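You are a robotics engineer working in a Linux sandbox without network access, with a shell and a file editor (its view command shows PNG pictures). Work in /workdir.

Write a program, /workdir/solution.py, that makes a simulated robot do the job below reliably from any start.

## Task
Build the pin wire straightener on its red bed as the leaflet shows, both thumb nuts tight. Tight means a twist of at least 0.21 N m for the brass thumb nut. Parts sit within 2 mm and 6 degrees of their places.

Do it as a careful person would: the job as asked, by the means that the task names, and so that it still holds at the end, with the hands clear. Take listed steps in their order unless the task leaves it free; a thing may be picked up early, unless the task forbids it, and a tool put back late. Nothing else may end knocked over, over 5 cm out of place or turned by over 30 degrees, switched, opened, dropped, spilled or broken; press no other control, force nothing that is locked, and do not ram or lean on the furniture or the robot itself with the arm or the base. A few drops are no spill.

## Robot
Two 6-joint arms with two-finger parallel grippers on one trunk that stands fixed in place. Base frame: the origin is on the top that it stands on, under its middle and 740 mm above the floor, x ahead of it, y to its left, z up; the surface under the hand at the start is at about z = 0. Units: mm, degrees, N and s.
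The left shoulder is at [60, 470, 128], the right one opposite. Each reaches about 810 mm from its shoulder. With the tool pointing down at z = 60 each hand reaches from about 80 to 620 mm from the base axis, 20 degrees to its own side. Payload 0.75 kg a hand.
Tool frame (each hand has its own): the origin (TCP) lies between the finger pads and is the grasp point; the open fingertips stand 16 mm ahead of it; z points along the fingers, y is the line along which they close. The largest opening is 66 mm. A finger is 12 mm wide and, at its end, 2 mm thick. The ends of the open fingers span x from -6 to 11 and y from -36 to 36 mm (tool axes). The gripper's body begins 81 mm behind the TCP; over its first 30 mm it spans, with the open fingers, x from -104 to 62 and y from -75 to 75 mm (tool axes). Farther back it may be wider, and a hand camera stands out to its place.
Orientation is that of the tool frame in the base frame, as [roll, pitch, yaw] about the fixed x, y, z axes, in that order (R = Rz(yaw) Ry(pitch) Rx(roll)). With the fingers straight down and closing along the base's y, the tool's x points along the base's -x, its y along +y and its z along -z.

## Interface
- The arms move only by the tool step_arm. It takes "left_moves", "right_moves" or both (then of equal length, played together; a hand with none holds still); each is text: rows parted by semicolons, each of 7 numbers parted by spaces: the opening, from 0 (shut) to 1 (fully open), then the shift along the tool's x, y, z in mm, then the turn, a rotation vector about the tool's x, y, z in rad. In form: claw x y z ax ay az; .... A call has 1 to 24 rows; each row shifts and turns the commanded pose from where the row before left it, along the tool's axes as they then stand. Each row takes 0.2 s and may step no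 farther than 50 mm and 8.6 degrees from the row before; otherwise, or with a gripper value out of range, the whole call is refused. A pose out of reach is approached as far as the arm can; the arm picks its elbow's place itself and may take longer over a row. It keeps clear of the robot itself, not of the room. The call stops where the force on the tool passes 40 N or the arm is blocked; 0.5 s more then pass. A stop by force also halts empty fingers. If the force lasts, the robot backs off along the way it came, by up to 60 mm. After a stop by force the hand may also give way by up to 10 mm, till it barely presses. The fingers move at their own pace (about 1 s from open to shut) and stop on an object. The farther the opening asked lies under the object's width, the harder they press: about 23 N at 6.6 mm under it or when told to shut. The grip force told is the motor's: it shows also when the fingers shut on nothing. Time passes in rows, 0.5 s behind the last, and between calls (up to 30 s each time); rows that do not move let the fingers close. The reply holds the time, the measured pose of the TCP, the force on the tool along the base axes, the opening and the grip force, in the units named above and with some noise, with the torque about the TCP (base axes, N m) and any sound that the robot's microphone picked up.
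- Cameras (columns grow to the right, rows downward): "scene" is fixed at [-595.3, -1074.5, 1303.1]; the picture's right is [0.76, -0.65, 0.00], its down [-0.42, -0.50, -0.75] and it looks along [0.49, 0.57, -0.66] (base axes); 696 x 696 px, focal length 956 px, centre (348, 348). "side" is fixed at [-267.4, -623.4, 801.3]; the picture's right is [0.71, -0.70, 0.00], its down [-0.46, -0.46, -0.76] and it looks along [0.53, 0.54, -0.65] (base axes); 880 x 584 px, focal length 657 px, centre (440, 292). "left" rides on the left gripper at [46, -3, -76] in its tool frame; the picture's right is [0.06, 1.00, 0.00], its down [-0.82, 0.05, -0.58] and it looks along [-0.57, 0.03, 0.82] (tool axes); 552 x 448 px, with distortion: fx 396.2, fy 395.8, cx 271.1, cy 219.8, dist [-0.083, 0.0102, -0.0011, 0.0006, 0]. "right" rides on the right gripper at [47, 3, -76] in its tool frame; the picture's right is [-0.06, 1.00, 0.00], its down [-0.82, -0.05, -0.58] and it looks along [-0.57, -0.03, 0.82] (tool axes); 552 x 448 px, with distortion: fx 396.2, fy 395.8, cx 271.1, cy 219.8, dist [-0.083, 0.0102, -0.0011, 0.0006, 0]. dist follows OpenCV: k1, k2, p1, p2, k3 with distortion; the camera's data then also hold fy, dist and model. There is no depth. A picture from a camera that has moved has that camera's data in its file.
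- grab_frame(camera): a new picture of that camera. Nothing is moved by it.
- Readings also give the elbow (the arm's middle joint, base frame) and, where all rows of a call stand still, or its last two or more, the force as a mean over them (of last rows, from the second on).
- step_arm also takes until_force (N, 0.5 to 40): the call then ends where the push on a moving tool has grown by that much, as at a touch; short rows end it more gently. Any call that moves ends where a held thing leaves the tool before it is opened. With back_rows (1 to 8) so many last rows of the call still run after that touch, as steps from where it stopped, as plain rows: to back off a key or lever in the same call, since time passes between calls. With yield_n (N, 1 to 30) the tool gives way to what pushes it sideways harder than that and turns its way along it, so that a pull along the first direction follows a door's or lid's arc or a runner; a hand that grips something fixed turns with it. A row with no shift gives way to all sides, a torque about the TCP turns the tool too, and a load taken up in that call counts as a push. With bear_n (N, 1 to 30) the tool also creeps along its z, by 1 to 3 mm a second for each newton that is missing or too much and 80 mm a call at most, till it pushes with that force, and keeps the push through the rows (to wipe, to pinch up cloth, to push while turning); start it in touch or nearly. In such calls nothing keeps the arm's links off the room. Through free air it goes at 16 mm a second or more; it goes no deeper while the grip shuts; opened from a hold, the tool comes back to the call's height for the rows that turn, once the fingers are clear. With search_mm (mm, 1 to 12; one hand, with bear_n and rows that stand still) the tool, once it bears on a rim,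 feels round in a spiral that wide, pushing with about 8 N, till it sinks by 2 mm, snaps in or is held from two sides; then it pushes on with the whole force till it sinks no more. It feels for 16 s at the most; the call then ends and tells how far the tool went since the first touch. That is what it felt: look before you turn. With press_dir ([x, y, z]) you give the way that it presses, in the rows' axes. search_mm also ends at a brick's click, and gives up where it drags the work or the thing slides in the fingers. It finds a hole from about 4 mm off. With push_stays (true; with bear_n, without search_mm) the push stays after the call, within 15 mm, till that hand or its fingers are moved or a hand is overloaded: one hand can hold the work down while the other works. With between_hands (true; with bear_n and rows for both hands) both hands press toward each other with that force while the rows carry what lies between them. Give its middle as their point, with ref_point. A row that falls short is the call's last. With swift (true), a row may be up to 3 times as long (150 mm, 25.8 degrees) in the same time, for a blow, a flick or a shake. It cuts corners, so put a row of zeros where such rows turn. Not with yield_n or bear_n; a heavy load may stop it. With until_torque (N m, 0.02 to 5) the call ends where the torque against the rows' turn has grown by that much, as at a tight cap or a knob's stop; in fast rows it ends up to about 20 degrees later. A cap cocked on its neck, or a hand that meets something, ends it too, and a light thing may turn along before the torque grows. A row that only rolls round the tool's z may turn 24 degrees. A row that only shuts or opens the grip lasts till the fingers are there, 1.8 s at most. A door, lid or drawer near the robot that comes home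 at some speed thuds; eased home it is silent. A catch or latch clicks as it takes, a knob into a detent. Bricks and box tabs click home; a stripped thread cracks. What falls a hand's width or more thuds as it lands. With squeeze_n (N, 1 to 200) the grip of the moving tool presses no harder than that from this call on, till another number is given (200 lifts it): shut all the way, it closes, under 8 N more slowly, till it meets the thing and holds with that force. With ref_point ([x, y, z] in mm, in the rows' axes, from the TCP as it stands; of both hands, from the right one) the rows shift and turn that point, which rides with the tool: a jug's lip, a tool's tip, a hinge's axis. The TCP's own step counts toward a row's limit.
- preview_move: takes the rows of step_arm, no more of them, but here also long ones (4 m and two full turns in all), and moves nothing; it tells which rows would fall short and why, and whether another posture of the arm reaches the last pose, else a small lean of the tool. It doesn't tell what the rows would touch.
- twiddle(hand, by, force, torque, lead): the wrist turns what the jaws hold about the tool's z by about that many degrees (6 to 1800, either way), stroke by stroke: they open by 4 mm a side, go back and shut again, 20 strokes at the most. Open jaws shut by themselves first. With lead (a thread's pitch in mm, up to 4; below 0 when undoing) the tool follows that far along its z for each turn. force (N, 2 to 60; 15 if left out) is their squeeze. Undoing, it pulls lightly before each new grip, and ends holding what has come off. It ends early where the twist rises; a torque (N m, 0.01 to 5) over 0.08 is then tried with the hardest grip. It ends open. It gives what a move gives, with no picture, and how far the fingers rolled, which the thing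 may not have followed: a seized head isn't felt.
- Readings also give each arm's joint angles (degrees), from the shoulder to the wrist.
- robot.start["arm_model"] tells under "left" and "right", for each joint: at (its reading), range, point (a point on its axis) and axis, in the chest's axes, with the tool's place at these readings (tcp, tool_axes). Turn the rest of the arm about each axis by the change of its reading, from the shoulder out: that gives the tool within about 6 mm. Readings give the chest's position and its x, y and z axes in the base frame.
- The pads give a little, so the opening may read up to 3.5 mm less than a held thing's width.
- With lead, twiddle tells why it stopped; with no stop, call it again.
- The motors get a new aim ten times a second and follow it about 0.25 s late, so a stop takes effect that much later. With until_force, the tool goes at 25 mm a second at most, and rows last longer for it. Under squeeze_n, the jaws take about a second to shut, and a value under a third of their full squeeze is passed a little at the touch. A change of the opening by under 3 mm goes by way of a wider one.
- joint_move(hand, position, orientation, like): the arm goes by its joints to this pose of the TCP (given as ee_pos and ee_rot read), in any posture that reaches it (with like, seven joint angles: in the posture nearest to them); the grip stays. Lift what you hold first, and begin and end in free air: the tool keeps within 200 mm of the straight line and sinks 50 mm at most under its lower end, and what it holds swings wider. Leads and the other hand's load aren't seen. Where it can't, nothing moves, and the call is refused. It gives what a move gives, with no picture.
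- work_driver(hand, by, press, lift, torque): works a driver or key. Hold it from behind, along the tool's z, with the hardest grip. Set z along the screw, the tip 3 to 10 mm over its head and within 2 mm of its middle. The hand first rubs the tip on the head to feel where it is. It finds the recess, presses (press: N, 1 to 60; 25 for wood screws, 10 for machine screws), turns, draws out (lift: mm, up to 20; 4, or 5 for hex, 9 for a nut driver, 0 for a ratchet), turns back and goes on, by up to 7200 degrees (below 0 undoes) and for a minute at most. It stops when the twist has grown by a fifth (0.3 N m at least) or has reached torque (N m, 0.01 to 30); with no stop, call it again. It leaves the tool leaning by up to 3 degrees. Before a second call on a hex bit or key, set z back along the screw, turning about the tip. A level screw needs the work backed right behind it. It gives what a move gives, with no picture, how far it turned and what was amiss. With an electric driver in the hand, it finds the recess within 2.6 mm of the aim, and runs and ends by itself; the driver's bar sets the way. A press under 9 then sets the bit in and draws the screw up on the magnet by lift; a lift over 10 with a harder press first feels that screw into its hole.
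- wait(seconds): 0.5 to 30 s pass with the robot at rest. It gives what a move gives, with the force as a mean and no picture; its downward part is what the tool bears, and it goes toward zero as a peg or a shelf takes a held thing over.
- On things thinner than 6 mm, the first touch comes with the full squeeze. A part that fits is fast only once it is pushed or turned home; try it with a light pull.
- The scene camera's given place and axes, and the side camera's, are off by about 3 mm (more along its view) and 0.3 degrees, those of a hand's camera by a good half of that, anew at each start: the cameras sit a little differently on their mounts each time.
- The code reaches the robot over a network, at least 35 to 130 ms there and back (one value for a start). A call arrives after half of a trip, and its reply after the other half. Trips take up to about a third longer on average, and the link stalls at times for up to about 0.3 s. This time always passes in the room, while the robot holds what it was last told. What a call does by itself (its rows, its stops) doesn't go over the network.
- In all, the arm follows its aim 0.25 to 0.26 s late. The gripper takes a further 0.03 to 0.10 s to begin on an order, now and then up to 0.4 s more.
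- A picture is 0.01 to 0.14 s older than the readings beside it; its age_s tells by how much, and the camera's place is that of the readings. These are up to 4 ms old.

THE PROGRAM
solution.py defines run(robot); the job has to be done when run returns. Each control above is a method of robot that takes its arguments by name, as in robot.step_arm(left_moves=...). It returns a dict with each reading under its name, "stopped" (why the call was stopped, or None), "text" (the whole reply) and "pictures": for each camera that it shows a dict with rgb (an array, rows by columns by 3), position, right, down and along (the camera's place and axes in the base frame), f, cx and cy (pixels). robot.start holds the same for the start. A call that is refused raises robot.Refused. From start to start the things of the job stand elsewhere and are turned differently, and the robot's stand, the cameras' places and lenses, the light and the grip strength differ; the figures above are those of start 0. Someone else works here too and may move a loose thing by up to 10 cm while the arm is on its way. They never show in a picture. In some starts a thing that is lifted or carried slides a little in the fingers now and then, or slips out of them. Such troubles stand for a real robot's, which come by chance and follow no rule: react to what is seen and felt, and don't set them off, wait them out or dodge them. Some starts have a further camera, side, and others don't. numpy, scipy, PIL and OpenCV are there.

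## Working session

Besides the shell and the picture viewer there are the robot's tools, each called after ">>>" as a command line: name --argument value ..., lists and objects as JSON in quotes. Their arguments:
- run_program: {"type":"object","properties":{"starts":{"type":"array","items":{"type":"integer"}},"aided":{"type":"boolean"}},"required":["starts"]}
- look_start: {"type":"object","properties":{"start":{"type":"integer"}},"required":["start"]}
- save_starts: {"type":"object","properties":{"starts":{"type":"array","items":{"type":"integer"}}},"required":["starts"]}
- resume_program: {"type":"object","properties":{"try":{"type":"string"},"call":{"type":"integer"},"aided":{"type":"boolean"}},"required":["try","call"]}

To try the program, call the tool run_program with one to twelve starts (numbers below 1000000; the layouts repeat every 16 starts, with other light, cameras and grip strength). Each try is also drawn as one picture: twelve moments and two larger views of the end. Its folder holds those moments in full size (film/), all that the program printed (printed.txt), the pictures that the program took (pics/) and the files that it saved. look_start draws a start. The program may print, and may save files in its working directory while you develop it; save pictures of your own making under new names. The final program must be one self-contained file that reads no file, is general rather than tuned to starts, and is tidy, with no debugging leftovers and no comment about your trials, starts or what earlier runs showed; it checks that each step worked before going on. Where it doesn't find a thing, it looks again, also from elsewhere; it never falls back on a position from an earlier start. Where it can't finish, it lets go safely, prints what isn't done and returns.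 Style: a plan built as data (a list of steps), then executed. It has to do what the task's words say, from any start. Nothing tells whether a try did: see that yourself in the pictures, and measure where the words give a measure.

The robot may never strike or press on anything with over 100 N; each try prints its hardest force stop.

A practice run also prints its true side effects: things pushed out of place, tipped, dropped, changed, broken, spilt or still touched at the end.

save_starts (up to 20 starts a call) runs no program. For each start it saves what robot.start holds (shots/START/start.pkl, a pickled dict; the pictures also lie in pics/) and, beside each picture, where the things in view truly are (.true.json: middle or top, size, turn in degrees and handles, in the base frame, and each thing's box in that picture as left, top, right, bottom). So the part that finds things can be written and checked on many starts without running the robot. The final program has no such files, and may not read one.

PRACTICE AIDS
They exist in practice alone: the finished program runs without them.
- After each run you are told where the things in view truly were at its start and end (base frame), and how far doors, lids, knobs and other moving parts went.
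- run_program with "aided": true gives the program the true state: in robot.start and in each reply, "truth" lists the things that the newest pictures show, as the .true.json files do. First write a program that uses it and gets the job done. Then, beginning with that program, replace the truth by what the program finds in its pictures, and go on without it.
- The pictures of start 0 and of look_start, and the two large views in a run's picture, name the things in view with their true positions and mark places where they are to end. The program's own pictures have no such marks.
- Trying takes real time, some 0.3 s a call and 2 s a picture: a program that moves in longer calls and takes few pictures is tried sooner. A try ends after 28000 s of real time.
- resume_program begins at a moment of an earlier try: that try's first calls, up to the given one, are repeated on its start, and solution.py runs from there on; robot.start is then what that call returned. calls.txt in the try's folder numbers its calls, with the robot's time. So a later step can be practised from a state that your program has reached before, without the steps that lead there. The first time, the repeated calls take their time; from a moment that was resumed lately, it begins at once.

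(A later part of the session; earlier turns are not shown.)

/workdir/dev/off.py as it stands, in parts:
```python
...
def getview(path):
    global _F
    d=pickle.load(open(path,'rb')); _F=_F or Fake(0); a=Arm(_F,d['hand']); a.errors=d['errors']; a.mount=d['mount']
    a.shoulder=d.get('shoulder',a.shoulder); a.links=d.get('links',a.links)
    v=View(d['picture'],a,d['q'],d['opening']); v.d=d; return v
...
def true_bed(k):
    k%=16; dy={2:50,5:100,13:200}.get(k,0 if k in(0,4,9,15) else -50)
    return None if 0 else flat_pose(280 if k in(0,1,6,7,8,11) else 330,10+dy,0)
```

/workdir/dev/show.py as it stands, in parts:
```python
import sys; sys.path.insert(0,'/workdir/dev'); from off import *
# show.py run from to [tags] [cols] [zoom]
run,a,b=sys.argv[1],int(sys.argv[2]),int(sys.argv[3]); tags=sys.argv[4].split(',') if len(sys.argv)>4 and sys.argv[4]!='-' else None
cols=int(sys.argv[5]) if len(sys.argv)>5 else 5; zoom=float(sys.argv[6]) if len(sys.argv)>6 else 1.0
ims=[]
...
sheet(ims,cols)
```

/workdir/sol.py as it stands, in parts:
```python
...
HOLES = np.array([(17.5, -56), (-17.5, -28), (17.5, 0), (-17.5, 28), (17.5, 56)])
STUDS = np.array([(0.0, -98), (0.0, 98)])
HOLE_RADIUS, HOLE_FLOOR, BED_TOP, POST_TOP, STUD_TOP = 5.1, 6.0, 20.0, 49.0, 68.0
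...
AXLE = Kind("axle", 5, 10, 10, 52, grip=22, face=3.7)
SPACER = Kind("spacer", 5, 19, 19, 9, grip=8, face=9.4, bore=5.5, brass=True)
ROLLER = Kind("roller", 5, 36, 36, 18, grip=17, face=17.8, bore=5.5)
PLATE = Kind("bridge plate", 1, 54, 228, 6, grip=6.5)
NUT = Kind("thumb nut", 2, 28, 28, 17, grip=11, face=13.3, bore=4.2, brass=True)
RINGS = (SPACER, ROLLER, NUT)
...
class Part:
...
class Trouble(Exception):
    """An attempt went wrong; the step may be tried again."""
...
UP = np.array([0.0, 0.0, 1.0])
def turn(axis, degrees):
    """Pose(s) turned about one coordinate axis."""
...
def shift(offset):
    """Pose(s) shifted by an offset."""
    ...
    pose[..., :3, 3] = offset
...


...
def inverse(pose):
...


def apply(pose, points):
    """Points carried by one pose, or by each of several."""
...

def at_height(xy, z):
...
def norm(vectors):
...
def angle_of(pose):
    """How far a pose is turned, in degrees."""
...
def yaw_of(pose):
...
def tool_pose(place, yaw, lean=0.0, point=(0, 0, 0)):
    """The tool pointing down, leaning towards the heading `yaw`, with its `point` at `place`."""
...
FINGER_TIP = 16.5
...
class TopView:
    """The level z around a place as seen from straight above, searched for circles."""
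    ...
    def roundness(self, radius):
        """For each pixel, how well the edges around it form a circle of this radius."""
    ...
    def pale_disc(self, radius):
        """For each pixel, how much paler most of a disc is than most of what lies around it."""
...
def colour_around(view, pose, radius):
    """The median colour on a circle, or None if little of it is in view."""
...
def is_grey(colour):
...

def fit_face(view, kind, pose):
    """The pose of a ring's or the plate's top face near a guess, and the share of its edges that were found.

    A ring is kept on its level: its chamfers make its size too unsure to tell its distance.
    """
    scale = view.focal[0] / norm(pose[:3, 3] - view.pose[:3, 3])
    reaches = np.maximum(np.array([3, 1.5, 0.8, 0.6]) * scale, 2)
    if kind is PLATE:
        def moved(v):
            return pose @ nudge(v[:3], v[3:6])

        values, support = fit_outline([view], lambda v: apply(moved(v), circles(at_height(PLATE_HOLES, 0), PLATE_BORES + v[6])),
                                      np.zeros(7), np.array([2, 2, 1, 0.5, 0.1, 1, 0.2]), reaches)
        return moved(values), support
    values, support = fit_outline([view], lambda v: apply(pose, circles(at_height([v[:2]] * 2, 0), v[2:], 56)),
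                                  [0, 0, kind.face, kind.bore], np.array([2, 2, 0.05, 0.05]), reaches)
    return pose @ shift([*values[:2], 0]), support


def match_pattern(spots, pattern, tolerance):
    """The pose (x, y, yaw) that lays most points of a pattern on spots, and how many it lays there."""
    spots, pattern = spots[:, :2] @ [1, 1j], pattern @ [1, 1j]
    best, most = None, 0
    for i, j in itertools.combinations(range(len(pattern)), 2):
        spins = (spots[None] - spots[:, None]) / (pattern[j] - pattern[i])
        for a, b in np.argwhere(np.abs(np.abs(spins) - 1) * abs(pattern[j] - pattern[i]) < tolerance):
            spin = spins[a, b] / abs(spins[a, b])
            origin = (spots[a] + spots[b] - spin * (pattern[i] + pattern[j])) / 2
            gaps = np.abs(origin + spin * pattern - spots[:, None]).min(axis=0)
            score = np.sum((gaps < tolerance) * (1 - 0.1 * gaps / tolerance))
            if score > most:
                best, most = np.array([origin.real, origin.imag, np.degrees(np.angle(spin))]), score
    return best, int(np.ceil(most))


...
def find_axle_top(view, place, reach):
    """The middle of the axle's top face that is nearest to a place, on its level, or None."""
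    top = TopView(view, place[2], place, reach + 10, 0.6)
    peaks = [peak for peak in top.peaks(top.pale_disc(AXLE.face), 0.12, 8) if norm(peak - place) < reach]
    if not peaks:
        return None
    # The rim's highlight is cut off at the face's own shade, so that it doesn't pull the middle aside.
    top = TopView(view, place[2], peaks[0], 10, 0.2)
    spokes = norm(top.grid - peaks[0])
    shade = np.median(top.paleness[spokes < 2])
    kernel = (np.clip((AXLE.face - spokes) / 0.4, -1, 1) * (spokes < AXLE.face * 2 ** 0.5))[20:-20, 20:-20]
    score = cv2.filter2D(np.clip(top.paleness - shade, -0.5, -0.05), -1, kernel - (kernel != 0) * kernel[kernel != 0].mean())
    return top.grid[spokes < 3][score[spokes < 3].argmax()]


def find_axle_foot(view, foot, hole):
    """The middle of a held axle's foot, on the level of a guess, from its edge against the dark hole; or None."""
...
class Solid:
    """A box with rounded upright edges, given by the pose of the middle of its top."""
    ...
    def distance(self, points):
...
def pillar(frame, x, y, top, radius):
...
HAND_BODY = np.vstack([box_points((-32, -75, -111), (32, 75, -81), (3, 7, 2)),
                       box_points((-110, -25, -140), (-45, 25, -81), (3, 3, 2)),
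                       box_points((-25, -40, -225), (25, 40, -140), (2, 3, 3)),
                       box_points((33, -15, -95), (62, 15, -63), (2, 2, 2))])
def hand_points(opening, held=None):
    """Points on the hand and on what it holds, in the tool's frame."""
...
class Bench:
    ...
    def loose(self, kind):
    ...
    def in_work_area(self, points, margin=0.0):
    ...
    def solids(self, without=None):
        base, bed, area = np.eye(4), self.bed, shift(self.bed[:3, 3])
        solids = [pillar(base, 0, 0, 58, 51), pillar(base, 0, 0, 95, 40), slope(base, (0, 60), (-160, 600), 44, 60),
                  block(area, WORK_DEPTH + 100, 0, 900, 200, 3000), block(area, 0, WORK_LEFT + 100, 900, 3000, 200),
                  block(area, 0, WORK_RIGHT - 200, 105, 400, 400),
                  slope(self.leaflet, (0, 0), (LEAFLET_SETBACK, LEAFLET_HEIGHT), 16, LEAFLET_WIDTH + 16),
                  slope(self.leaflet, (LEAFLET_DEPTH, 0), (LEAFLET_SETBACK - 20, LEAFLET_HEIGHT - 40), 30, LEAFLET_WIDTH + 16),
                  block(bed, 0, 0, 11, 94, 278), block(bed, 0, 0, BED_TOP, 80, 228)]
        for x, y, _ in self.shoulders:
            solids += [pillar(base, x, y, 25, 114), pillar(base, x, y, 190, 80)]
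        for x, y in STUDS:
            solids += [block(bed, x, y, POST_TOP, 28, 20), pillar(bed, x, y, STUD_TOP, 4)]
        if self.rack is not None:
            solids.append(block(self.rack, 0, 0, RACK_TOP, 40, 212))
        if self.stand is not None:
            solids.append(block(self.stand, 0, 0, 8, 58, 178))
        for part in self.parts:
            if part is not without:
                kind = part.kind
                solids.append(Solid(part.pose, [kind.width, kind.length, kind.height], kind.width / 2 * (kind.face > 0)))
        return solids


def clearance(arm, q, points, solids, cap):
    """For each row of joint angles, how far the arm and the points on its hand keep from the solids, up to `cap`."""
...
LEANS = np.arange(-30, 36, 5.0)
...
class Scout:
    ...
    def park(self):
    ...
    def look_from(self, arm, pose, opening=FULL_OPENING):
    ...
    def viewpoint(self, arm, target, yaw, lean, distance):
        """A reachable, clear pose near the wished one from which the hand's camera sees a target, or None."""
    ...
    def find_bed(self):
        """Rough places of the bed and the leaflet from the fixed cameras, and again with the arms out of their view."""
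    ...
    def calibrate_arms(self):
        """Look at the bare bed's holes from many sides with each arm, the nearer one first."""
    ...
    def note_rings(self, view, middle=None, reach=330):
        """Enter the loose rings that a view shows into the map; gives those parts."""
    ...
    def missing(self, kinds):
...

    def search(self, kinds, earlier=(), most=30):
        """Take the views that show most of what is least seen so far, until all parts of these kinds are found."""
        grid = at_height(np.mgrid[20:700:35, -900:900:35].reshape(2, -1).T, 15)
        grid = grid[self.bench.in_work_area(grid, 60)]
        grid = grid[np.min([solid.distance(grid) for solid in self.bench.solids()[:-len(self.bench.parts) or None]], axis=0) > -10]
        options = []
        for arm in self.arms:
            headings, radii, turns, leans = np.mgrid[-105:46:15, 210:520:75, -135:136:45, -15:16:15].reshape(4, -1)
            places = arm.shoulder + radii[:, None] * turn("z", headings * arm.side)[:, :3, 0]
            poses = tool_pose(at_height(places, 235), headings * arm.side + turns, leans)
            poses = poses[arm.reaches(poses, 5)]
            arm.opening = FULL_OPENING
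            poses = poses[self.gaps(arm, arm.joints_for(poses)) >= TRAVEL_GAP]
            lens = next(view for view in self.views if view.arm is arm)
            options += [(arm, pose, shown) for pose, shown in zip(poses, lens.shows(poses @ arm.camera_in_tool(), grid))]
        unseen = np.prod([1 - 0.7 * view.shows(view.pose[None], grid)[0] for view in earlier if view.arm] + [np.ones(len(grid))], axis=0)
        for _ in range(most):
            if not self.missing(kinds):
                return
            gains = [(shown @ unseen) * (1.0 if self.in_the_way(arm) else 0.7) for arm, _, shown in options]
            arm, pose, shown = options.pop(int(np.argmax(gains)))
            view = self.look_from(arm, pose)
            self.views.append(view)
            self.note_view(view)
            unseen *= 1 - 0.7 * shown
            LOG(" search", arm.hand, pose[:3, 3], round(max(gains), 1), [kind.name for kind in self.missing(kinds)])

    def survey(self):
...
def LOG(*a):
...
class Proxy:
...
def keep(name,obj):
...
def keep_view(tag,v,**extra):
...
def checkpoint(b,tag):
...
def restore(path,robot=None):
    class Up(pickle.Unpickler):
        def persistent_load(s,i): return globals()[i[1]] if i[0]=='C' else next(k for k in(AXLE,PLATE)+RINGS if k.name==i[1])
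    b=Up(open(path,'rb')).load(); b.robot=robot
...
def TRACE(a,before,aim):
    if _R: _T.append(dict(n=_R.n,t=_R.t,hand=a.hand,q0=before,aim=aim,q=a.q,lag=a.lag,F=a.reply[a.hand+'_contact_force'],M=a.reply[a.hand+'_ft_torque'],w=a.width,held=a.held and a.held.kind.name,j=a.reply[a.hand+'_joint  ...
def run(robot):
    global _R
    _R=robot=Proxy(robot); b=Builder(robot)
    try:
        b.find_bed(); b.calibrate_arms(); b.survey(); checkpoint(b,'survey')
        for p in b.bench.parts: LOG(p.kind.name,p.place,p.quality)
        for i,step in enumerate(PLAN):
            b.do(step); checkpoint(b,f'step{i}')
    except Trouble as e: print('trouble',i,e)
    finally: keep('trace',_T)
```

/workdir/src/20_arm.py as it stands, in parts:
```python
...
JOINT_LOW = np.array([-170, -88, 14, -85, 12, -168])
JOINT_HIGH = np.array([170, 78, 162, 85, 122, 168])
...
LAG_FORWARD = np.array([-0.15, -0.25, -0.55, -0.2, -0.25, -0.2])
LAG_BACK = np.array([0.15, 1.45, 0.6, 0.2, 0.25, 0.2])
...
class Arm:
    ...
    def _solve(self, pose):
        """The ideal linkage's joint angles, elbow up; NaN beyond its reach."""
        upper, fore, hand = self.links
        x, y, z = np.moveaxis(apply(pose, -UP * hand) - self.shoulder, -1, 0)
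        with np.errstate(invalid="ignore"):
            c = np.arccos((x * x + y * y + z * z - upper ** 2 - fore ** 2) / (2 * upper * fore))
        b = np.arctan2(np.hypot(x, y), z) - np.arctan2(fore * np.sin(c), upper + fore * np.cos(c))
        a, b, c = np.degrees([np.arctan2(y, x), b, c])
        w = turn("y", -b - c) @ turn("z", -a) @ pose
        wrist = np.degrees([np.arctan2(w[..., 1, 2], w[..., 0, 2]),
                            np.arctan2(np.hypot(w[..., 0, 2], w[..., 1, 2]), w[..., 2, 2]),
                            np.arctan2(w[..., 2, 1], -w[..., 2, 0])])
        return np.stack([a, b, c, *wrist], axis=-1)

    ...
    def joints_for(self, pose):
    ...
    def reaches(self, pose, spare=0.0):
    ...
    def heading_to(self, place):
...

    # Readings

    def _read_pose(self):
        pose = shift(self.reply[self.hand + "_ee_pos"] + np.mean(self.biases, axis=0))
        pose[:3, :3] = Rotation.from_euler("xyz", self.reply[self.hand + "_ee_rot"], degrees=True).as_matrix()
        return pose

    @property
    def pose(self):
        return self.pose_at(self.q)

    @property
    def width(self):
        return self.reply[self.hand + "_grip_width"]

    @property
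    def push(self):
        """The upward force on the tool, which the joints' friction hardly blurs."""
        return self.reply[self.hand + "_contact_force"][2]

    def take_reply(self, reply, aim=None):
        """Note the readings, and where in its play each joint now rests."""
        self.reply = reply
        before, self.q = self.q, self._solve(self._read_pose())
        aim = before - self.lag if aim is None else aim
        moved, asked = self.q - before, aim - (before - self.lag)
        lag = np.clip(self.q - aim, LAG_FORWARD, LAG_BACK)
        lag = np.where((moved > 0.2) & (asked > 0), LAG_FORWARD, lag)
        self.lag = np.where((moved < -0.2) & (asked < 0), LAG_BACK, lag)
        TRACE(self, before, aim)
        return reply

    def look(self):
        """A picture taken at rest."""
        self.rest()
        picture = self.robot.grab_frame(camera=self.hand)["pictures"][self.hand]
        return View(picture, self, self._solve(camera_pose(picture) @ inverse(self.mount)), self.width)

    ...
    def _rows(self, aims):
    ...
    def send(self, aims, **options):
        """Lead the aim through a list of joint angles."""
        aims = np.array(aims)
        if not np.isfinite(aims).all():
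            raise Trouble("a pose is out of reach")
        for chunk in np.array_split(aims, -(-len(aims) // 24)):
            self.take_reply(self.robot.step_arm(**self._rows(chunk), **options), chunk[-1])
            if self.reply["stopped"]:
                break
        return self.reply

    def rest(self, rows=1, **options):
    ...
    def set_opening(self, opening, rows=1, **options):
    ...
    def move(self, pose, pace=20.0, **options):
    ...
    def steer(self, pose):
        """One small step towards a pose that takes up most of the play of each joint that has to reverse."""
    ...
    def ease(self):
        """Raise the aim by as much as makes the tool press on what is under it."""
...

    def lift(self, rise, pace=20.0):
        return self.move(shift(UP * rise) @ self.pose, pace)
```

View /workdir/v/a.png

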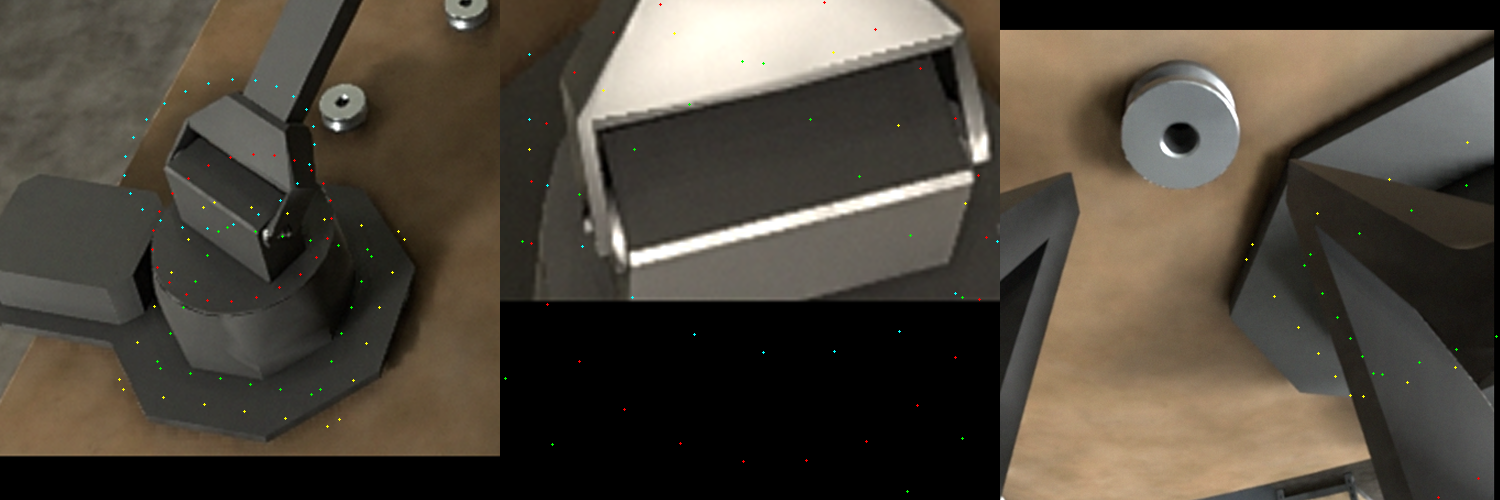

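```bash
cd /workdir
python3 - <<'E'
def sub(f,a,b):
    s=open(f).read(); assert a in s,(f,a); open(f,'w').write(s.replace(a,b))
f='src/20_arm.py'
sub(f,'''        """The ideal linkage's joint angles, elbow up; NaN beyond its reach."""''','''        """The ideal linkage's joint angles, elbow up; NaN well beyond its reach."""''')
sub(f,'''        with np.errstate(invalid="ignore"):
            c = np.arccos((x * x + y * y + z * z - upper ** 2 - fore ** 2) / (2 * upper * fore))
''','''        cosine = (x * x + y * y + z * z - upper ** 2 - fore ** 2) / (2 * upper * fore)
        c = np.where(cosine < 1.02, np.arccos(np.clip(cosine, -1, 1)), np.nan)
''')
s=open(f).read()
i=s.index('    def take_reply(self'); j=s.index('    def look(self')
s=s[:i]+'''    @property
    def twist(self):
        """The torque that holds the tool back from turning clockwise, in N m."""
        return self.reply[self.hand + "_ft_torque"][2]

    def _take_reply(self, reply, aims):
        """Note the readings, and where in its play each joint now rests."""
        self.reply = reply
        before, self.q = self.q, self._solve(self._read_pose())
        steps = np.diff(np.vstack([before - self.lag, aims]), axis=0)
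        expected, travel = self.lag, 0
        for step in steps:
            last, expected = expected, np.clip(expected - step, LAG_FORWARD, LAG_BACK)
            travel = travel + np.abs(step + expected - last)
        moved, asked = self.q - before, steps.sum(axis=0)
        lag = np.clip(self.q - aims[-1], LAG_FORWARD, LAG_BACK)
        lag = np.where((moved > 0.2) & (asked > 0), LAG_FORWARD, lag)
        lag = np.where((moved < -0.2) & (asked < 0), LAG_BACK, lag)
        self.lag = np.where((travel > 2) & (not reply["stopped"]), expected, lag)
        TRACE(self, before, aims[-1])

'''+s[j:]
s=s.replace('self.take_reply(self.robot.step_arm(**self._rows(chunk), **options), chunk[-1])','self._take_reply(self.robot.step_arm(**self._rows(chunk), **options), chunk)')
i=s.index('    def lift(self')
s=s[:i]+'''    def retreat(self, pose):
        """Move to a pose, and make sure that the tool has risen that far."""
        for _ in range(3):
            self.move(pose, 10)
            if self.pose[2, 3] > pose[2, 3] - 10:
                break

    def lift(self, rise):
        self.retreat(shift(UP * rise) @ self.pose)

    def roll(self, degrees, pace, **options):
        """Turn the last joint alone; clockwise from above is positive."""
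        shares = np.linspace(0, 1, 1 + int(np.ceil(abs(degrees) / pace + 1e-6)))[1:, None]
        return self.send(self.q - self.lag + shares * [0, 0, 0, 0, 0, degrees], **options)


'''
open(f,'w').write(s)

f='src/35_find.py'
sub(f,'''top.peaks(top.pale_disc(AXLE.face), 0.12, 8) if norm(peak - place) < reach]''','''top.peaks(top.pale_disc(AXLE.face), 0.12, 20)
             if norm(peak - place) < reach and is_grey(colour_around(view, shift(peak), 2))]''')
sub(f,"The middle of the axle's top face that is nearest to a place, on its level, or None.","The middle of an axle's top face within reach of a place, on its level, or None.")
sub(f,'def match_pattern','''def find_face(view, kind, guess, reach):
    """Like fit_face, for a ring that may be as far as `reach` from the guess."""
    top = TopView(view, guess[2, 3], guess[:3, 3], reach + kind.face + 5, 0.8)
    peaks = top.peaks(top.roundness(kind.face) + top.roundness(kind.bore), 0.4, 3)
    starts = [guess] + [shift(peak - guess[:3, 3]) @ guess for peak in peaks if 1.5 < norm(peak - guess[:3, 3]) < reach]
    return max((fit_face(view, kind, start) for start in starts), key=lambda fit: fit[1])


def match_pattern''')

f='src/40_bench.py'
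sub(f,'''            solids += [pillar(base, x, y, 25, 114), pillar(base, x, y, 190, 80)]''','''            solids += [pillar(base, x, y, 90, 68), Solid(shift([x, y, 200]), [196, 196, 110], 98)]''')
s=open(f).read()
i=s.index('LEANS = ')
s=s[:i]+'''LEANS = np.arange(-45, 41, 5.0)
LOOK_BACK, LIFT, HOVER = 55.0, 45.0, 22.0
PICK_GAP = 12.0  # how much wider than a part the fingers open


def release_opening(kind):
    return kind.width + (5.0 if kind is ROLLER else PICK_GAP)


def held_pose(kind, lean, spin=0.0):
    """Where a part is to sit in the tool's frame: its grip on the middle of the pads."""
    across = 0.0 if kind is NUT else 3.0
    dip = max(np.sin(np.radians(lean)) * (corner - across) for corner in (-2, 10))
    return shift([across, 0, FINGER_TIP]) @ turn("y", lean - 180) @ turn("z", spin) @ shift(UP * (kind.grip - dip))


@dataclass
class Stance:
    """How an arm stands when the part that it holds is at a pose."""
    arm: Arm
    held: np.ndarray  # the part in the tool's frame
    spin: float  # how far a round part is turned about its axis
    cost: float = 0.0

    def tool(self, pose):
        return pose @ turn("z", self.spin) @ inverse(self.held)


def best_stance(arm, held, kind, pose, solids, rise, shunned=()):
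    """The cheapest stance in which to leave a part at a pose that it reaches from `rise` above, or with no rise to take it.

    Tool poses like the `shunned` ones cost more.
    """
    spins = np.zeros(1) if kind is PLATE else np.arange(0, 360, 7.5)
    tools = Stance(arm, held, spins).tool(pose)
    ways = [shift(UP * share * (rise or LIFT)) @ tools for share in (0, 0.5, 1)]
    if not rise:
        ways += [tools @ shift(-UP * LOOK_BACK * share) for share in (0.5, 1)]
    q = arm.joints_for(np.stack(ways, axis=1))
    room = np.minimum(q - JOINT_LOW, JOINT_HIGH - q).min(axis=1)
    costs = np.where(room.min(axis=1) > 0, 0.0, np.inf)
    rows = np.flatnonzero(costs == 0)
    if len(rows):
        beside = [solid for solid in solids if solid.top > pose[2, 3] - kind.grip]
        points = hand_points(release_opening(kind) if rise else kind.width + PICK_GAP)
        gap = clearance(arm, q[rows].reshape(-1, 6), points, beside, 12).reshape(len(rows), -1).min(axis=1)
        gap = np.minimum(gap, apply(tools[rows], HAND_BODY)[..., 2].min(axis=1))
        costs[rows] = np.where(gap > 0, 60 / (np.maximum(gap, 0) + 1), np.inf)
        costs[rows] += 0.25 * np.maximum(25 - room[rows], 0).sum(axis=1) + 0.015 * np.abs(q[rows, 0, 5])
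        # A nearly straight elbow makes fine moves shaky.
        costs[rows] += (0.012 if rise else 0.003) * np.maximum(70 - q[rows, 0, 2], 0) ** 2
        for other in shunned:
            costs[rows] += 25 * np.exp(-(angle_of(inverse(other) @ tools[rows]) / 30) ** 2)
    return Stance(arm, held, spins[costs.argmin()], costs.min())


def plan_transfer(arms, bench, part, goal, rise, leans=LEANS, shunned=()):
    """The cheapest pair of stances in which one arm takes a part and leaves it at a goal, and its cost."""
    kind, solids, best, least = part.kind, bench.solids(without=part), None, np.inf
    for lean in sorted(leans, key=abs):
        if least < 11 + 0.2 * abs(lean):
            break
        for arm, spin in itertools.product(arms, (90, -90) if kind is PLATE else (0,)):
            held = held_pose(kind, lean, spin)
            take = best_stance(arm, held, kind, part.pose, solids, 0, shunned)
            cost = take.cost + 0.2 * abs(lean)
            if cost + 4 < least:
                leave = best_stance(arm, held, kind, goal, solids, rise)
                if cost + leave.cost < least:
                    best, least = (take, leave), cost + leave.cost
    return best, least


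def free_spots(bench, kind, near):
    """Poses in which a part could stand on the table with room for a hand, the nearest to a place first."""
    spots = at_height(np.mgrid[120:560:20, -600:600:20].reshape(2, -1).T, 5)
    spots = spots[bench.in_work_area(spots, 100)]
    room = np.min([solid.distance(spots) for solid in bench.solids()], axis=0) - kind.length / 2
    chosen = []
    for spot in sorted(spots[room > 32], key=lambda spot: norm(spot - near)):
        if all(norm(spot - other) > 50 for other in chosen):
            chosen.append(spot)
    return [shift(at_height(spot, kind.height)) for spot in chosen]


'''
open(f,'w').write(s)

f='src/50_survey.py'
sub(f,'''    def search(self, kinds, earlier=(), most=30):
        """Take the views that show most of what is least seen so far, until all parts of these kinds are found."""''','''    def search(self, kinds, earlier=(), trail=(), most=30):
        """Take the views that show most of what is least seen so far, until all parts of these kinds are found.

        The surroundings of the places on a `trail` come first.
        """''')
sub(f,'''        for _ in range(most):
            if not self.missing''','''        if len(trail):
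            unseen *= 0.03 + np.exp(-(norm(grid[:, None, :2] - np.array(trail)[:, :2]).min(axis=1) / 110) ** 2)
        for _ in range(most):
            if not self.missing''')
E
cat > src/60_build.py <<'E'
# ---------------------------------------------------------------------------------------
# Taking a part and putting it in its place
# ---------------------------------------------------------------------------------------

@dataclass(frozen=True)
class Step:
    """One part to put on the bed."""
    kind: Kind
    seat: tuple  # its place in the bed's frame
    entry: float  # height of its underside where it first meets the hole, axle or stud
    floor: float  # height of its underside at the end

    def __str__(self):
        return f"{self.kind.name} at ({self.seat[0]:g}, {self.seat[1]:g}) on the bed"


TOUCH = 5.0  # N by which the push grows when the tool is held up
TIP = np.array([3.0, 0.0, FINGER_TIP])
# Where to aim beside the believed place when a part doesn't go in: ahead and sideways of the hand.
ASIDES = [(0, 0), (0, 0), (1.5, 0), (-1.5, 0), (0, 1.5), (0, -1.5)]
THREAD_START, PITCH, WRIST_SWING = 61.5, 1.25, 155.0
TIGHT, TIGHT_ENOUGH = 0.35, 0.25  # N m


class Fitter(Scout):
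    """Carries out the steps."""

    def __init__(self, robot):
        super().__init__(robot)
        self.shunned, self.trail = [], []

    def goal(self, step, underside=None):
        """The pose of a step's part with its underside at a height; by default, in its place."""
        underside = step.floor if underside is None else underside
        return self.bench.bed @ shift([*step.seat, underside + step.kind.height])

    # Fine moves.  `tool_at` gives the tool's pose for each height of a point on it.

    def centre(self, arm, tool_at, point, height, tolerance, tries):
        """Steer a point of the tool over its place while it sinks to a height."""
        free = arm.push
        for _ in range(tries):
            now = apply(arm.pose, point)
            miss = norm((apply(tool_at(now[2]), point) - now)[:2])
            LOG("   centre", miss, now[2] - height, arm.push)
            if (miss < tolerance and abs(now[2] - height) < 2) or arm.push > free + TOUCH:
                break
            arm.steer(tool_at(height if now[2] < height - 1.5 else max(height - 0.5, now[2] - 2 - (now[2] - height) / 3)))

    def sink(self, arm, tool_at, point, height, stride, limit):
        """Lower a point of the tool step by step, until it is at a height or is held up; gives where it ends."""
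        now, owed = apply(arm.pose, point)[2], 0.0
        while now > height + 0.7 and arm.push < limit and owed < 20:
            wanted = max(now - stride, height - 1)
            arm.steer(tool_at(wanted))
            now = apply(arm.pose, point)[2]
            owed = max(0.0, owed + now - wanted)
            LOG("   sink", apply(arm.pose, point) - apply(tool_at(height), point), arm.reply[arm.hand + "_contact_force"])
        return now

    # Taking

    def sight(self, part, view):
        """Correct a part's place from a close view; gives whether it is there."""
        if part.kind is AXLE:
            top = find_axle_top(view, part.place, 15)
            pose, support = (part.pose, 0) if top is None else (shift(top), 1)
        elif part.kind is PLATE:
            pose, support = fit_face(view, PLATE, part.pose, 6)
        else:
            self.note_rings(view, part.place, 110)
            pose, support = find_face(view, part.kind, part.pose, 14)
        LOG("  sight", part.kind.name, part.place, pose[:3, 3], support)
        if support > 0.55:
            part.pose = pose
        return support > 0.55

    def take(self, part, stance):
        arm, kind = stance.arm, part.kind
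        self.trail.append(part.place)
        view = self.look_from(arm, stance.tool(part.pose) @ shift(-UP * LOOK_BACK), kind.width + PICK_GAP)
        found = self.sight(part, view)
        keep_view("look_" + kind.name, view, part=part.pose)
        if not found:
            self.bench.parts.remove(part)
            raise Trouble(f"the {kind.name} is not where it was")
        grasp = stance.tool(part.pose)
        depth = apply(grasp, TIP)[2]
        self.shunned.append(grasp)
        beside = [solid for solid in self.bench.solids(without=part) if solid.top > depth]
        if not arm.reaches(grasp, -3) or clearance(arm, arm.joints_for(grasp)[None], hand_points(arm.opening), beside, 1) < -2:
            raise Trouble(f"there is no room to take the {kind.name} that way")

        def tool_at(height):
            return grasp @ shift(UP * (height - depth) / grasp[2, 2])

        arm.move(tool_at(part.place[2] + 18), 12)
        self.centre(arm, tool_at, TIP, part.place[2] + 4, 1.5, 7)
        down = self.sink(arm, tool_at, TIP, depth, 6, arm.push + TOUCH) < depth + 3
        arm.ease()
        if down:
            arm.set_opening(0)
            arm.rest(2)
        LOG("  grip", down, arm.width, arm.reply[arm.hand + "_finger_force"], (inverse(grasp) @ arm.pose)[:3, 3])
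        if abs(arm.width - kind.width + 1) > 3.5:
            keep_view("miss_" + kind.name, arm.look(), part=part.pose)
            arm.set_opening(kind.width + PICK_GAP)
            arm.retreat(grasp @ shift(-UP * LOOK_BACK))
            raise Trouble(f"the fingers did not close on the {kind.name}")
        self.note_grip(arm, part, part.pose @ turn("z", stance.spin))
        arm.lift(LIFT)
        self.check_held(arm)

    def note_grip(self, arm, part, pose):
        """Enter a part as held.  The fingers have centred it, and squared it, where it lay."""
        view, held = arm.look(), inverse(arm.pose) @ pose
        lean = np.degrees(np.arctan2(-held[0, 2], -held[2, 2]))
        attitude = turn("y", lean - 180)
        held = shift(held[:3, 3] * [1, 0, 1]) @ attitude @ turn("z", 90 * round(yaw_of(inverse(attitude) @ held) / 90))
        if part.kind is not AXLE:
            seen, support = fit_face(view, part.kind, view.tool @ held)
            LOG("  in hand", (inverse(held) @ inverse(view.tool) @ seen)[:3, 3], support)
            if support > 0.55:
                held = inverse(view.tool) @ seen
        self.bench.parts.remove(part)
        arm.held = Part(part.kind, held)
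        keep_view("shut_" + part.kind.name, view, held=held)

    def check_held(self, arm):
        kind = arm.held.kind
        self.trail.append(arm.pose[:3, 3])
        if arm.width < kind.width - 5:
            keep_view("slip_" + kind.name, arm.look(), held=arm.held.pose)
            arm.held = None
            raise Trouble(f"the {kind.name} slipped out of the fingers")

    # Putting

    def measure_grip(self, arm):
        """See how a ring or the plate now sits in the fingers."""
        part, view = arm.held, arm.look()
        believed = view.tool @ part.pose
        seen, support = fit_face(view, PLATE, believed, 6) if part.kind is PLATE else find_face(view, part.kind, believed, 10)
        change = inverse(believed) @ seen
        LOG("  hover", change[:3, 3], np.degrees(Rotation.from_matrix(change[:3, :3]).as_rotvec()), support)
        keep_view("hover_" + part.kind.name, view, held=part.pose, bed=self.bench.bed)
        if support > 0.55:
            part.pose = part.pose @ change

    def measure_foot(self, arm, tool_at, step):
        """See where a held axle's foot is, by holding it in front of the dark hole."""
        part, hole = arm.held, self.goal(step, step.entry - AXLE.height)[:3, 3]
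        foot = apply(part.pose, -UP * AXLE.height)
        for height, ahead in ((12, 0), (10, 3), (14, -3)):
            camera = apply(tool_at(step.entry + height), arm.mount[:3, 3]) - hole
            aside = shift(at_height(camera * ((height + 1.5) / (camera[2] - height) - (4.9 + ahead) / norm(camera[:2])), 0))
            self.centre(arm, lambda z: aside @ tool_at(z), foot, step.entry + height, 1.5, 5)
            view = arm.look()
            keep_view("hover_axle", view, held=part.pose, bed=self.bench.bed)
            seen = find_axle_foot(view, apply(view.tool, foot), hole)
            if seen is not None:
                part.pose = shift((apply(inverse(view.tool), seen) - foot) * [1, 0, 1]) @ part.pose
                return

    def insert(self, step, stance):
        """Bring the held part over its place and lower it as far as it goes."""
        arm, kind, part = stance.arm, step.kind, stance.arm.held
        floor = THREAD_START if kind is NUT else step.floor
        aside = np.eye(4)

        def tool_at(underside):
            return self.goal(step, underside) @ turn("z", stance.spin) @ aside @ inverse(part.pose)

        self.travel(arm, tool_at(step.entry + HOVER))
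        self.shunned.append(arm.pose)
        for offset in ASIDES:
            self.check_held(arm)
            aside = np.eye(4)
            if kind is AXLE:
                self.measure_foot(arm, tool_at, step)
            else:
                self.measure_grip(arm)
            aside, foot, free = shift([*offset, 0]), apply(part.pose, -UP * kind.height), arm.push
            self.centre(arm, tool_at, foot, step.entry + 3, 0.6, 12)
            height = self.sink(arm, tool_at, foot, step.entry - 4.5, 2, free + TOUCH)
            if height < step.entry - 3:
                height = self.sink(arm, tool_at, foot, floor, 5, free + TOUCH)
                if height > floor + 2:
                    height = self.sink(arm, tool_at, foot, floor, 2, free + 2 * TOUCH)
            self.check_held(arm)
            if height < floor + 2.5:
                return
            LOG("  STALL", height - step.entry)
            keep_view("stall_" + kind.name, arm.look(), held=part.pose, bed=self.bench.bed)
            arm.ease()
            arm.retreat(tool_at(step.entry + 15))
        raise Trouble(f"the {kind.name} does not go into its place")

    def let_go(self, arm, pose, rise):
        """Open the fingers and rise; gives the part, entered at a pose."""
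        part, arm.held = Part(arm.held.kind, pose), None
        self.bench.parts.append(part)
        arm.ease()
        arm.set_opening(release_opening(part.kind))
        arm.lift(rise)
        return part

    def set_down(self, stance, spot):
        """Stand the held part on the table."""
        arm, part = stance.arm, stance.arm.held
        foot = apply(part.pose, -UP * part.kind.height)

        def tool_at(underside):
            return shift(UP * underside) @ spot @ turn("z", stance.spin) @ inverse(part.pose)

        self.travel(arm, tool_at(LIFT))
        self.check_held(arm)
        self.sink(arm, tool_at, foot, 6, 8, arm.push + TOUCH)
        self.sink(arm, tool_at, foot, -3, 2, arm.push + 3)
        self.let_go(arm, spot, LIFT)

    # The thumb nuts

    def nut_height(self, view, step, underside):
        """The height of the underside of a nut on its stud, near a guess; None if the nut doesn't show there."""
        guess = self.goal(step, underside)
        seen, support = find_face(view, NUT, guess, 8)
        ray, miss = seen[:3, 3] - view.pose[:3, 3], (guess - seen)[:2, 3]
        along = miss @ ray[:2] / (ray[:2] @ ray[:2])
        LOG("  nut", underside + along * ray[2], support, norm(miss - along * ray[:2]))
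        return underside + along * ray[2] if support > 0.55 and norm(miss - along * ray[:2]) < 2 else None

    def screw_down(self, arm, step):
        """Turn the nut down stroke by stroke, and tighten it."""
        underside = THREAD_START

        def tool_at(tips):
            return tool_pose(at_height(self.goal(step)[:3, 3], tips), yaw_of(arm.pose) + 180, 0, UP * FINGER_TIP)

        for stroke in range(16):
            start = arm.q[5]
            stopped = arm.roll(WRIST_SWING - start, 20, until_torque=0.15)["stopped"]
            LOG("  stroke", start, arm.q[5], stopped, arm.twist, arm.reply[arm.hand + "_contact_force"], arm.width)
            underside = max(step.floor, underside - PITCH * (arm.q[5] - start) / 360)
            if stopped:
                for _ in range(10):
                    arm.roll(1.5, 1)
                    LOG("   tighten", arm.q[5], arm.twist, arm.reply[arm.hand + "_contact_force"])
                    if arm.twist > TIGHT:
                        break
            twist = arm.twist
            arm.set_opening(NUT.width + 16)
            view = arm.look()
            keep_view("stroke", view, part=self.goal(step, underside))
            seen = self.nut_height(view, step, underside)
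            underside = underside if seen is None else seen
            if twist > TIGHT_ENOUGH and underside < step.floor + 1:
                return
            arm.roll(-WRIST_SWING - arm.q[5], 22)
            self.centre(arm, tool_at, UP * FINGER_TIP, underside + NUT.height - NUT.grip, 1.0, 5)
            arm.set_opening(0)
            arm.rest(2)
        raise Trouble("the thumb nut does not come tight")

    # Checking

    def shows_in_place(self, view, step):
        goal = self.goal(step)
        if step.kind is AXLE:
            top = find_axle_top(view, goal[:3, 3], 5)
            LOG("  check", None if top is None else top - goal[:3, 3])
            return top is not None and norm(top - goal[:3, 3]) < 3
        seen, support = fit_face(view, step.kind, goal)
        LOG("  check", (seen - goal)[:3, 3], support)
        return support > 0.4 and norm((seen - goal)[:3, 3]) < 2

    def is_in_place(self, arm, step):
        """Whether a step's part shows in its place, from where the hand is or else from farther off."""
        view = arm.look()
        keep_view("done_" + step.kind.name, view, part=self.goal(step), bed=self.bench.bed)
        if self.shows_in_place(view, step):
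            return True
        place = self.goal(step)[:3, 3]
        for turned in (25, -25):
            pose = self.viewpoint(arm, place, arm.heading_to(place) + turned, 0, 190)
            if pose is not None and self.shows_in_place(self.look_from(arm, pose), step):
                return True
        return False

    # One step

    def fetch(self, step):
        """Take the part of a step's kind that is easiest to bring to its place, by way of the table if need be."""
        kind, goal, rise = step.kind, self.goal(step), step.entry - step.floor + HOVER
        leans = [0.0] if kind is NUT else LEANS
        if self.missing([kind]):
            self.search([kind], trail=self.trail, most=14)
        if not self.bench.loose(kind):
            raise Trouble(f"no {kind.name} is to be seen")
        part = min(self.bench.loose(kind), key=lambda part: norm(part.place - goal[:3, 3]))
        plan, cost = plan_transfer(self.arms, self.bench, part, goal, rise, leans, self.shunned)
        LOG("STEP", step, part.place, cost, plan and (plan[0].arm.hand, int(angle_of(plan[0].held @ turn("y", 180))), int(plan[0].spin), int(plan[1].spin)))
        if cost > 60 and kind in RINGS:
            for spot in free_spots(self.bench, kind, (goal[:3, 3] + part.place) / 2)[:10]:
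                onward = plan_transfer(self.arms, self.bench, Part(kind, spot), goal, rise, leans)[1]
                if onward < 30:
                    relay, first = plan_transfer(self.arms, self.bench, part, spot, LIFT, LEANS, self.shunned)
                    LOG("  relay", spot[:3, 3], first, onward)
                    if first + onward < cost:
                        self.take(part, relay[0])
                        self.set_down(relay[1], spot)
                        return self.fetch(step)
        if plan is None:
            raise Trouble(f"no hand can bring the {kind.name} to its place")
        self.take(part, plan[0])
        return plan[0].arm

    def fit(self, arm, step):
        """Put the held part in its place."""
        goal, rise = self.goal(step), step.entry - step.floor + HOVER
        stance = best_stance(arm, arm.held.pose, step.kind, goal, self.bench.solids(), rise, self.shunned)
        if not np.isfinite(stance.cost):
            raise Trouble(f"the {step.kind.name} can't be put in its place as it is held")
        self.insert(step, stance)
        if step.kind is NUT:
            checkpoint(self, "nut")
            self.screw_down(arm, step)
        part = self.let_go(arm, goal, rise + 15)
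        part.built = self.is_in_place(arm, step)
        if not part.built:
            self.bench.parts.remove(part)
            raise Trouble(f"the {step.kind.name} does not show in its place")

    def do(self, step):
        self.shunned, self.trail = [], []
        for attempt in range(6):
            try:
                arm = next((arm for arm in self.arms if arm.held), None)
                if arm is None:
                    arm = self.fetch(step)
                    self.shunned = []
                return self.fit(arm, step)
            except Trouble as trouble:
                LOG("TROUBLE", trouble)
                checkpoint(self, "trouble")
                if attempt == 5:
                    raise


def make_plan():
    """The leaflet's steps in its order.  The middle rollers go first, while there is room for the fingers."""
    axle_top = HOLE_FLOOR + AXLE.height
    return ([Step(AXLE, tuple(hole), BED_TOP, HOLE_FLOOR) for hole in HOLES]
            + [Step(SPACER, tuple(hole), axle_top, BED_TOP) for hole in HOLES]
            + [Step(ROLLER, tuple(hole), axle_top, BED_TOP + SPACER.height) for hole in HOLES[[2, 1, 3, 0, 4]]]
            + [Step(PLATE, (0, 0), STUD_TOP, POST_TOP)]
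            + [Step(NUT, tuple(stud), STUD_TOP, POST_TOP + PLATE.height) for stud in STUDS])


E
python3 - <<'E'
def sub(f,a,b):
    s=open(f).read(); assert a in s,(f,a); open(f,'w').write(s.replace(a,b))
sub('src/35_find.py','def fit_face(view, kind, pose):','def fit_face(view, kind, pose, reach=3.0):')
sub('src/35_find.py','np.array([3, 1.5, 0.8, 0.6]) * scale','np.array([reach, reach / 2, 0.8, 0.6]) * scale')
sub('dev/harness.py',"return globals()[i[1]] if","return globals()[i[1].replace('Builder','Fitter')] if")
open('dev/t_all.py','w').write('''def run(robot):
    global _R
    _R=robot=Proxy(robot); b=Fitter(robot); i=-1
    try:
        b.find_bed(); b.calibrate_arms(); b.survey(); checkpoint(b,'survey')
        for p in b.bench.parts: LOG(p.kind.name,p.place,p.quality)
        for i,step in enumerate(make_plan()):
            b.do(step); checkpoint(b,f'step{i}')
        b.park()
    except Trouble as e: print('trouble',i,e)
    except Exception: print('crash',i); LOG(traceback.format_exc())
    finally: keep('trace',_T)
''')
open('dev/t_resume.py','w').write('''def run(robot):
    global _R
    path,first=open('/workdir/dev/resume.txt').read().split()
    _R=robot=Proxy(robot,int(path.split('ck_')[1][:4])); b=restore('/workdir/runs/'+path,robot); i=-1
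    try:
        for i,step in list(enumerate(make_plan()))[int(first.split(':')[0]):int(first.split(':')[1])]:
            b.do(step); checkpoint(b,f'step{i}')
        b.park()
    except Trouble as e: print('trouble',i,e)
    except Exception: print('crash',i); LOG(traceback.format_exc())
    finally: keep('trace',_T)
''')
E
./build.sh dev/harness.py dev/t_resume.py; ls runs/011_start17/ck*step15*; sed -n '901,905p' runs/011_start17/calls.txt; echo "011_start17/ck_0903_step15.pkl 16:18" > dev/resume.txt
cat > /tmp/a.py <<'E'
import sys; sys.path.insert(0,'/workdir/dev'); from off import *
import sol; sol.LOG=lambda *a:0
E=[];D=[]
for r in sorted(glob.glob('runs/009_*')+glob.glob('runs/011_*')):
  k=int(r.split('start')[1]); hv=sorted(glob.glob(r+'/view_*hover*'))
  if not hv: continue
  bed=getview(hv[0]).d['bed']; G=true_bed(k)@inverse(bed)
  for f in sorted(glob.glob(r+'/view_*look_axle*')+glob.glob(r+'/view_*done_axle*')):
    v=getview(f); P=v.d['part'][:3,3]; t=min((t for t in v.d['truth'] if 'axle' in t['name']),key=lambda t:norm(t['centre']-P+[0,0,26]))
    if t['tilt']>3: continue
    P0=apply(inverse(G),np.add(t['centre'],[0,0,26]))
    p=find_axle_top(v,P0+[3,3,0],15) if 'look' in f else find_axle_top(v,P,5)
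    e=np.full(3,9.) if p is None else p-(P0 if 'look' in f else P); (E if 'look' in f else D).append(norm(e))
    if norm(e)>2.4: print(f,e)
print(len(E),np.percentile(E,[50,90,100]),len(D),np.percentile(D,[50,90,100]))
for kind in(SPACER,ROLLER,NUT,PLATE):
  S=[]
  for f in sorted(glob.glob(f'runs/011_*/view_*done_{kind.name}*')):
    v=getview(f); p,s=fit_face(v,kind,v.d['part']); S.append((s,norm((p-v.d['part'])[:3,3])))
  print(kind.name,len(S),np.min(S,0),np.median(S,0),np.max(S,0))
E
python3 /tmp/a.py
```

```text
runs/011_start17/ck_0903_step15.pkl
901 969.7 s step_arm
902 970.5 s step_arm
903 970.6 s grab_frame
904 975.2 s step_arm
905 976.0 s step_arm
49 [1.22 1.89 2.34] 40 [0.89 1.42 1.84]
spacer 17 [0.41 0.04] [0.62 0.59] [0.71 1.04]
roller 13 [0.54 0.32] [0.64 0.8 ] [0.68 1.07]
thumb nut 2 [0.83 0.46] [0.84 0.61] [0.86 0.76]
bridge plate 1 [0.59 0.91] [0.59 0.91] [0.59 0.91]
```

```bash
cd /workdir && ls && ls runs | tail -20 && wc -l src/*.py dev/*.py && cat dev/resume.txt && cat build.sh
```

```text
__pycache__
build.sh
cal1.py
cal2.py
cal3.py
cal4.py
cal5.py
cal6.py
cal7.py
cal8.py
dev
ed.py
fr1.py
fr2.py
fr3.py
kin0.py
lm.pkl
mont.py
obs_003_start0.pkl
obs_003_start4.pkl
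obs_003_start9.pkl
pics
runs
shots
sol.py
solution.py
src
start0
top.py
v
006_start6
007_start0
007_start14
008_start2
008_start4
009_start0
009_start1
009_start15
009_start3
009_start4
009_start9
010_start2
011_start16
011_start17
011_start19
011_start20
011_start25
011_start31
011_start7
011_start8
  144 src/10_core.py
  138 src/15_view.py
  223 src/20_arm.py
  208 src/35_find.py
   65 src/37_calib.py
  207 src/40_bench.py
  222 src/50_survey.py
  359 src/60_build.py
   35 dev/collect.py
   42 dev/harness.py
   45 dev/off.py
   15 dev/plantest.py
   17 dev/plot.py
   14 dev/show.py
   12 dev/t_all.py
   15 dev/t_ik.py
   11 dev/t_resume.py
   42 dev/t_servo.py
    8 dev/t_survey.py
 1822 total
011_start17/ck_0903_step15.pkl 16:18
#!/bin/bash
cd /workdir; cat src/*.py "$@" > solution.py; python3 -m py_compile solution.py; cp solution.py sol.py
```

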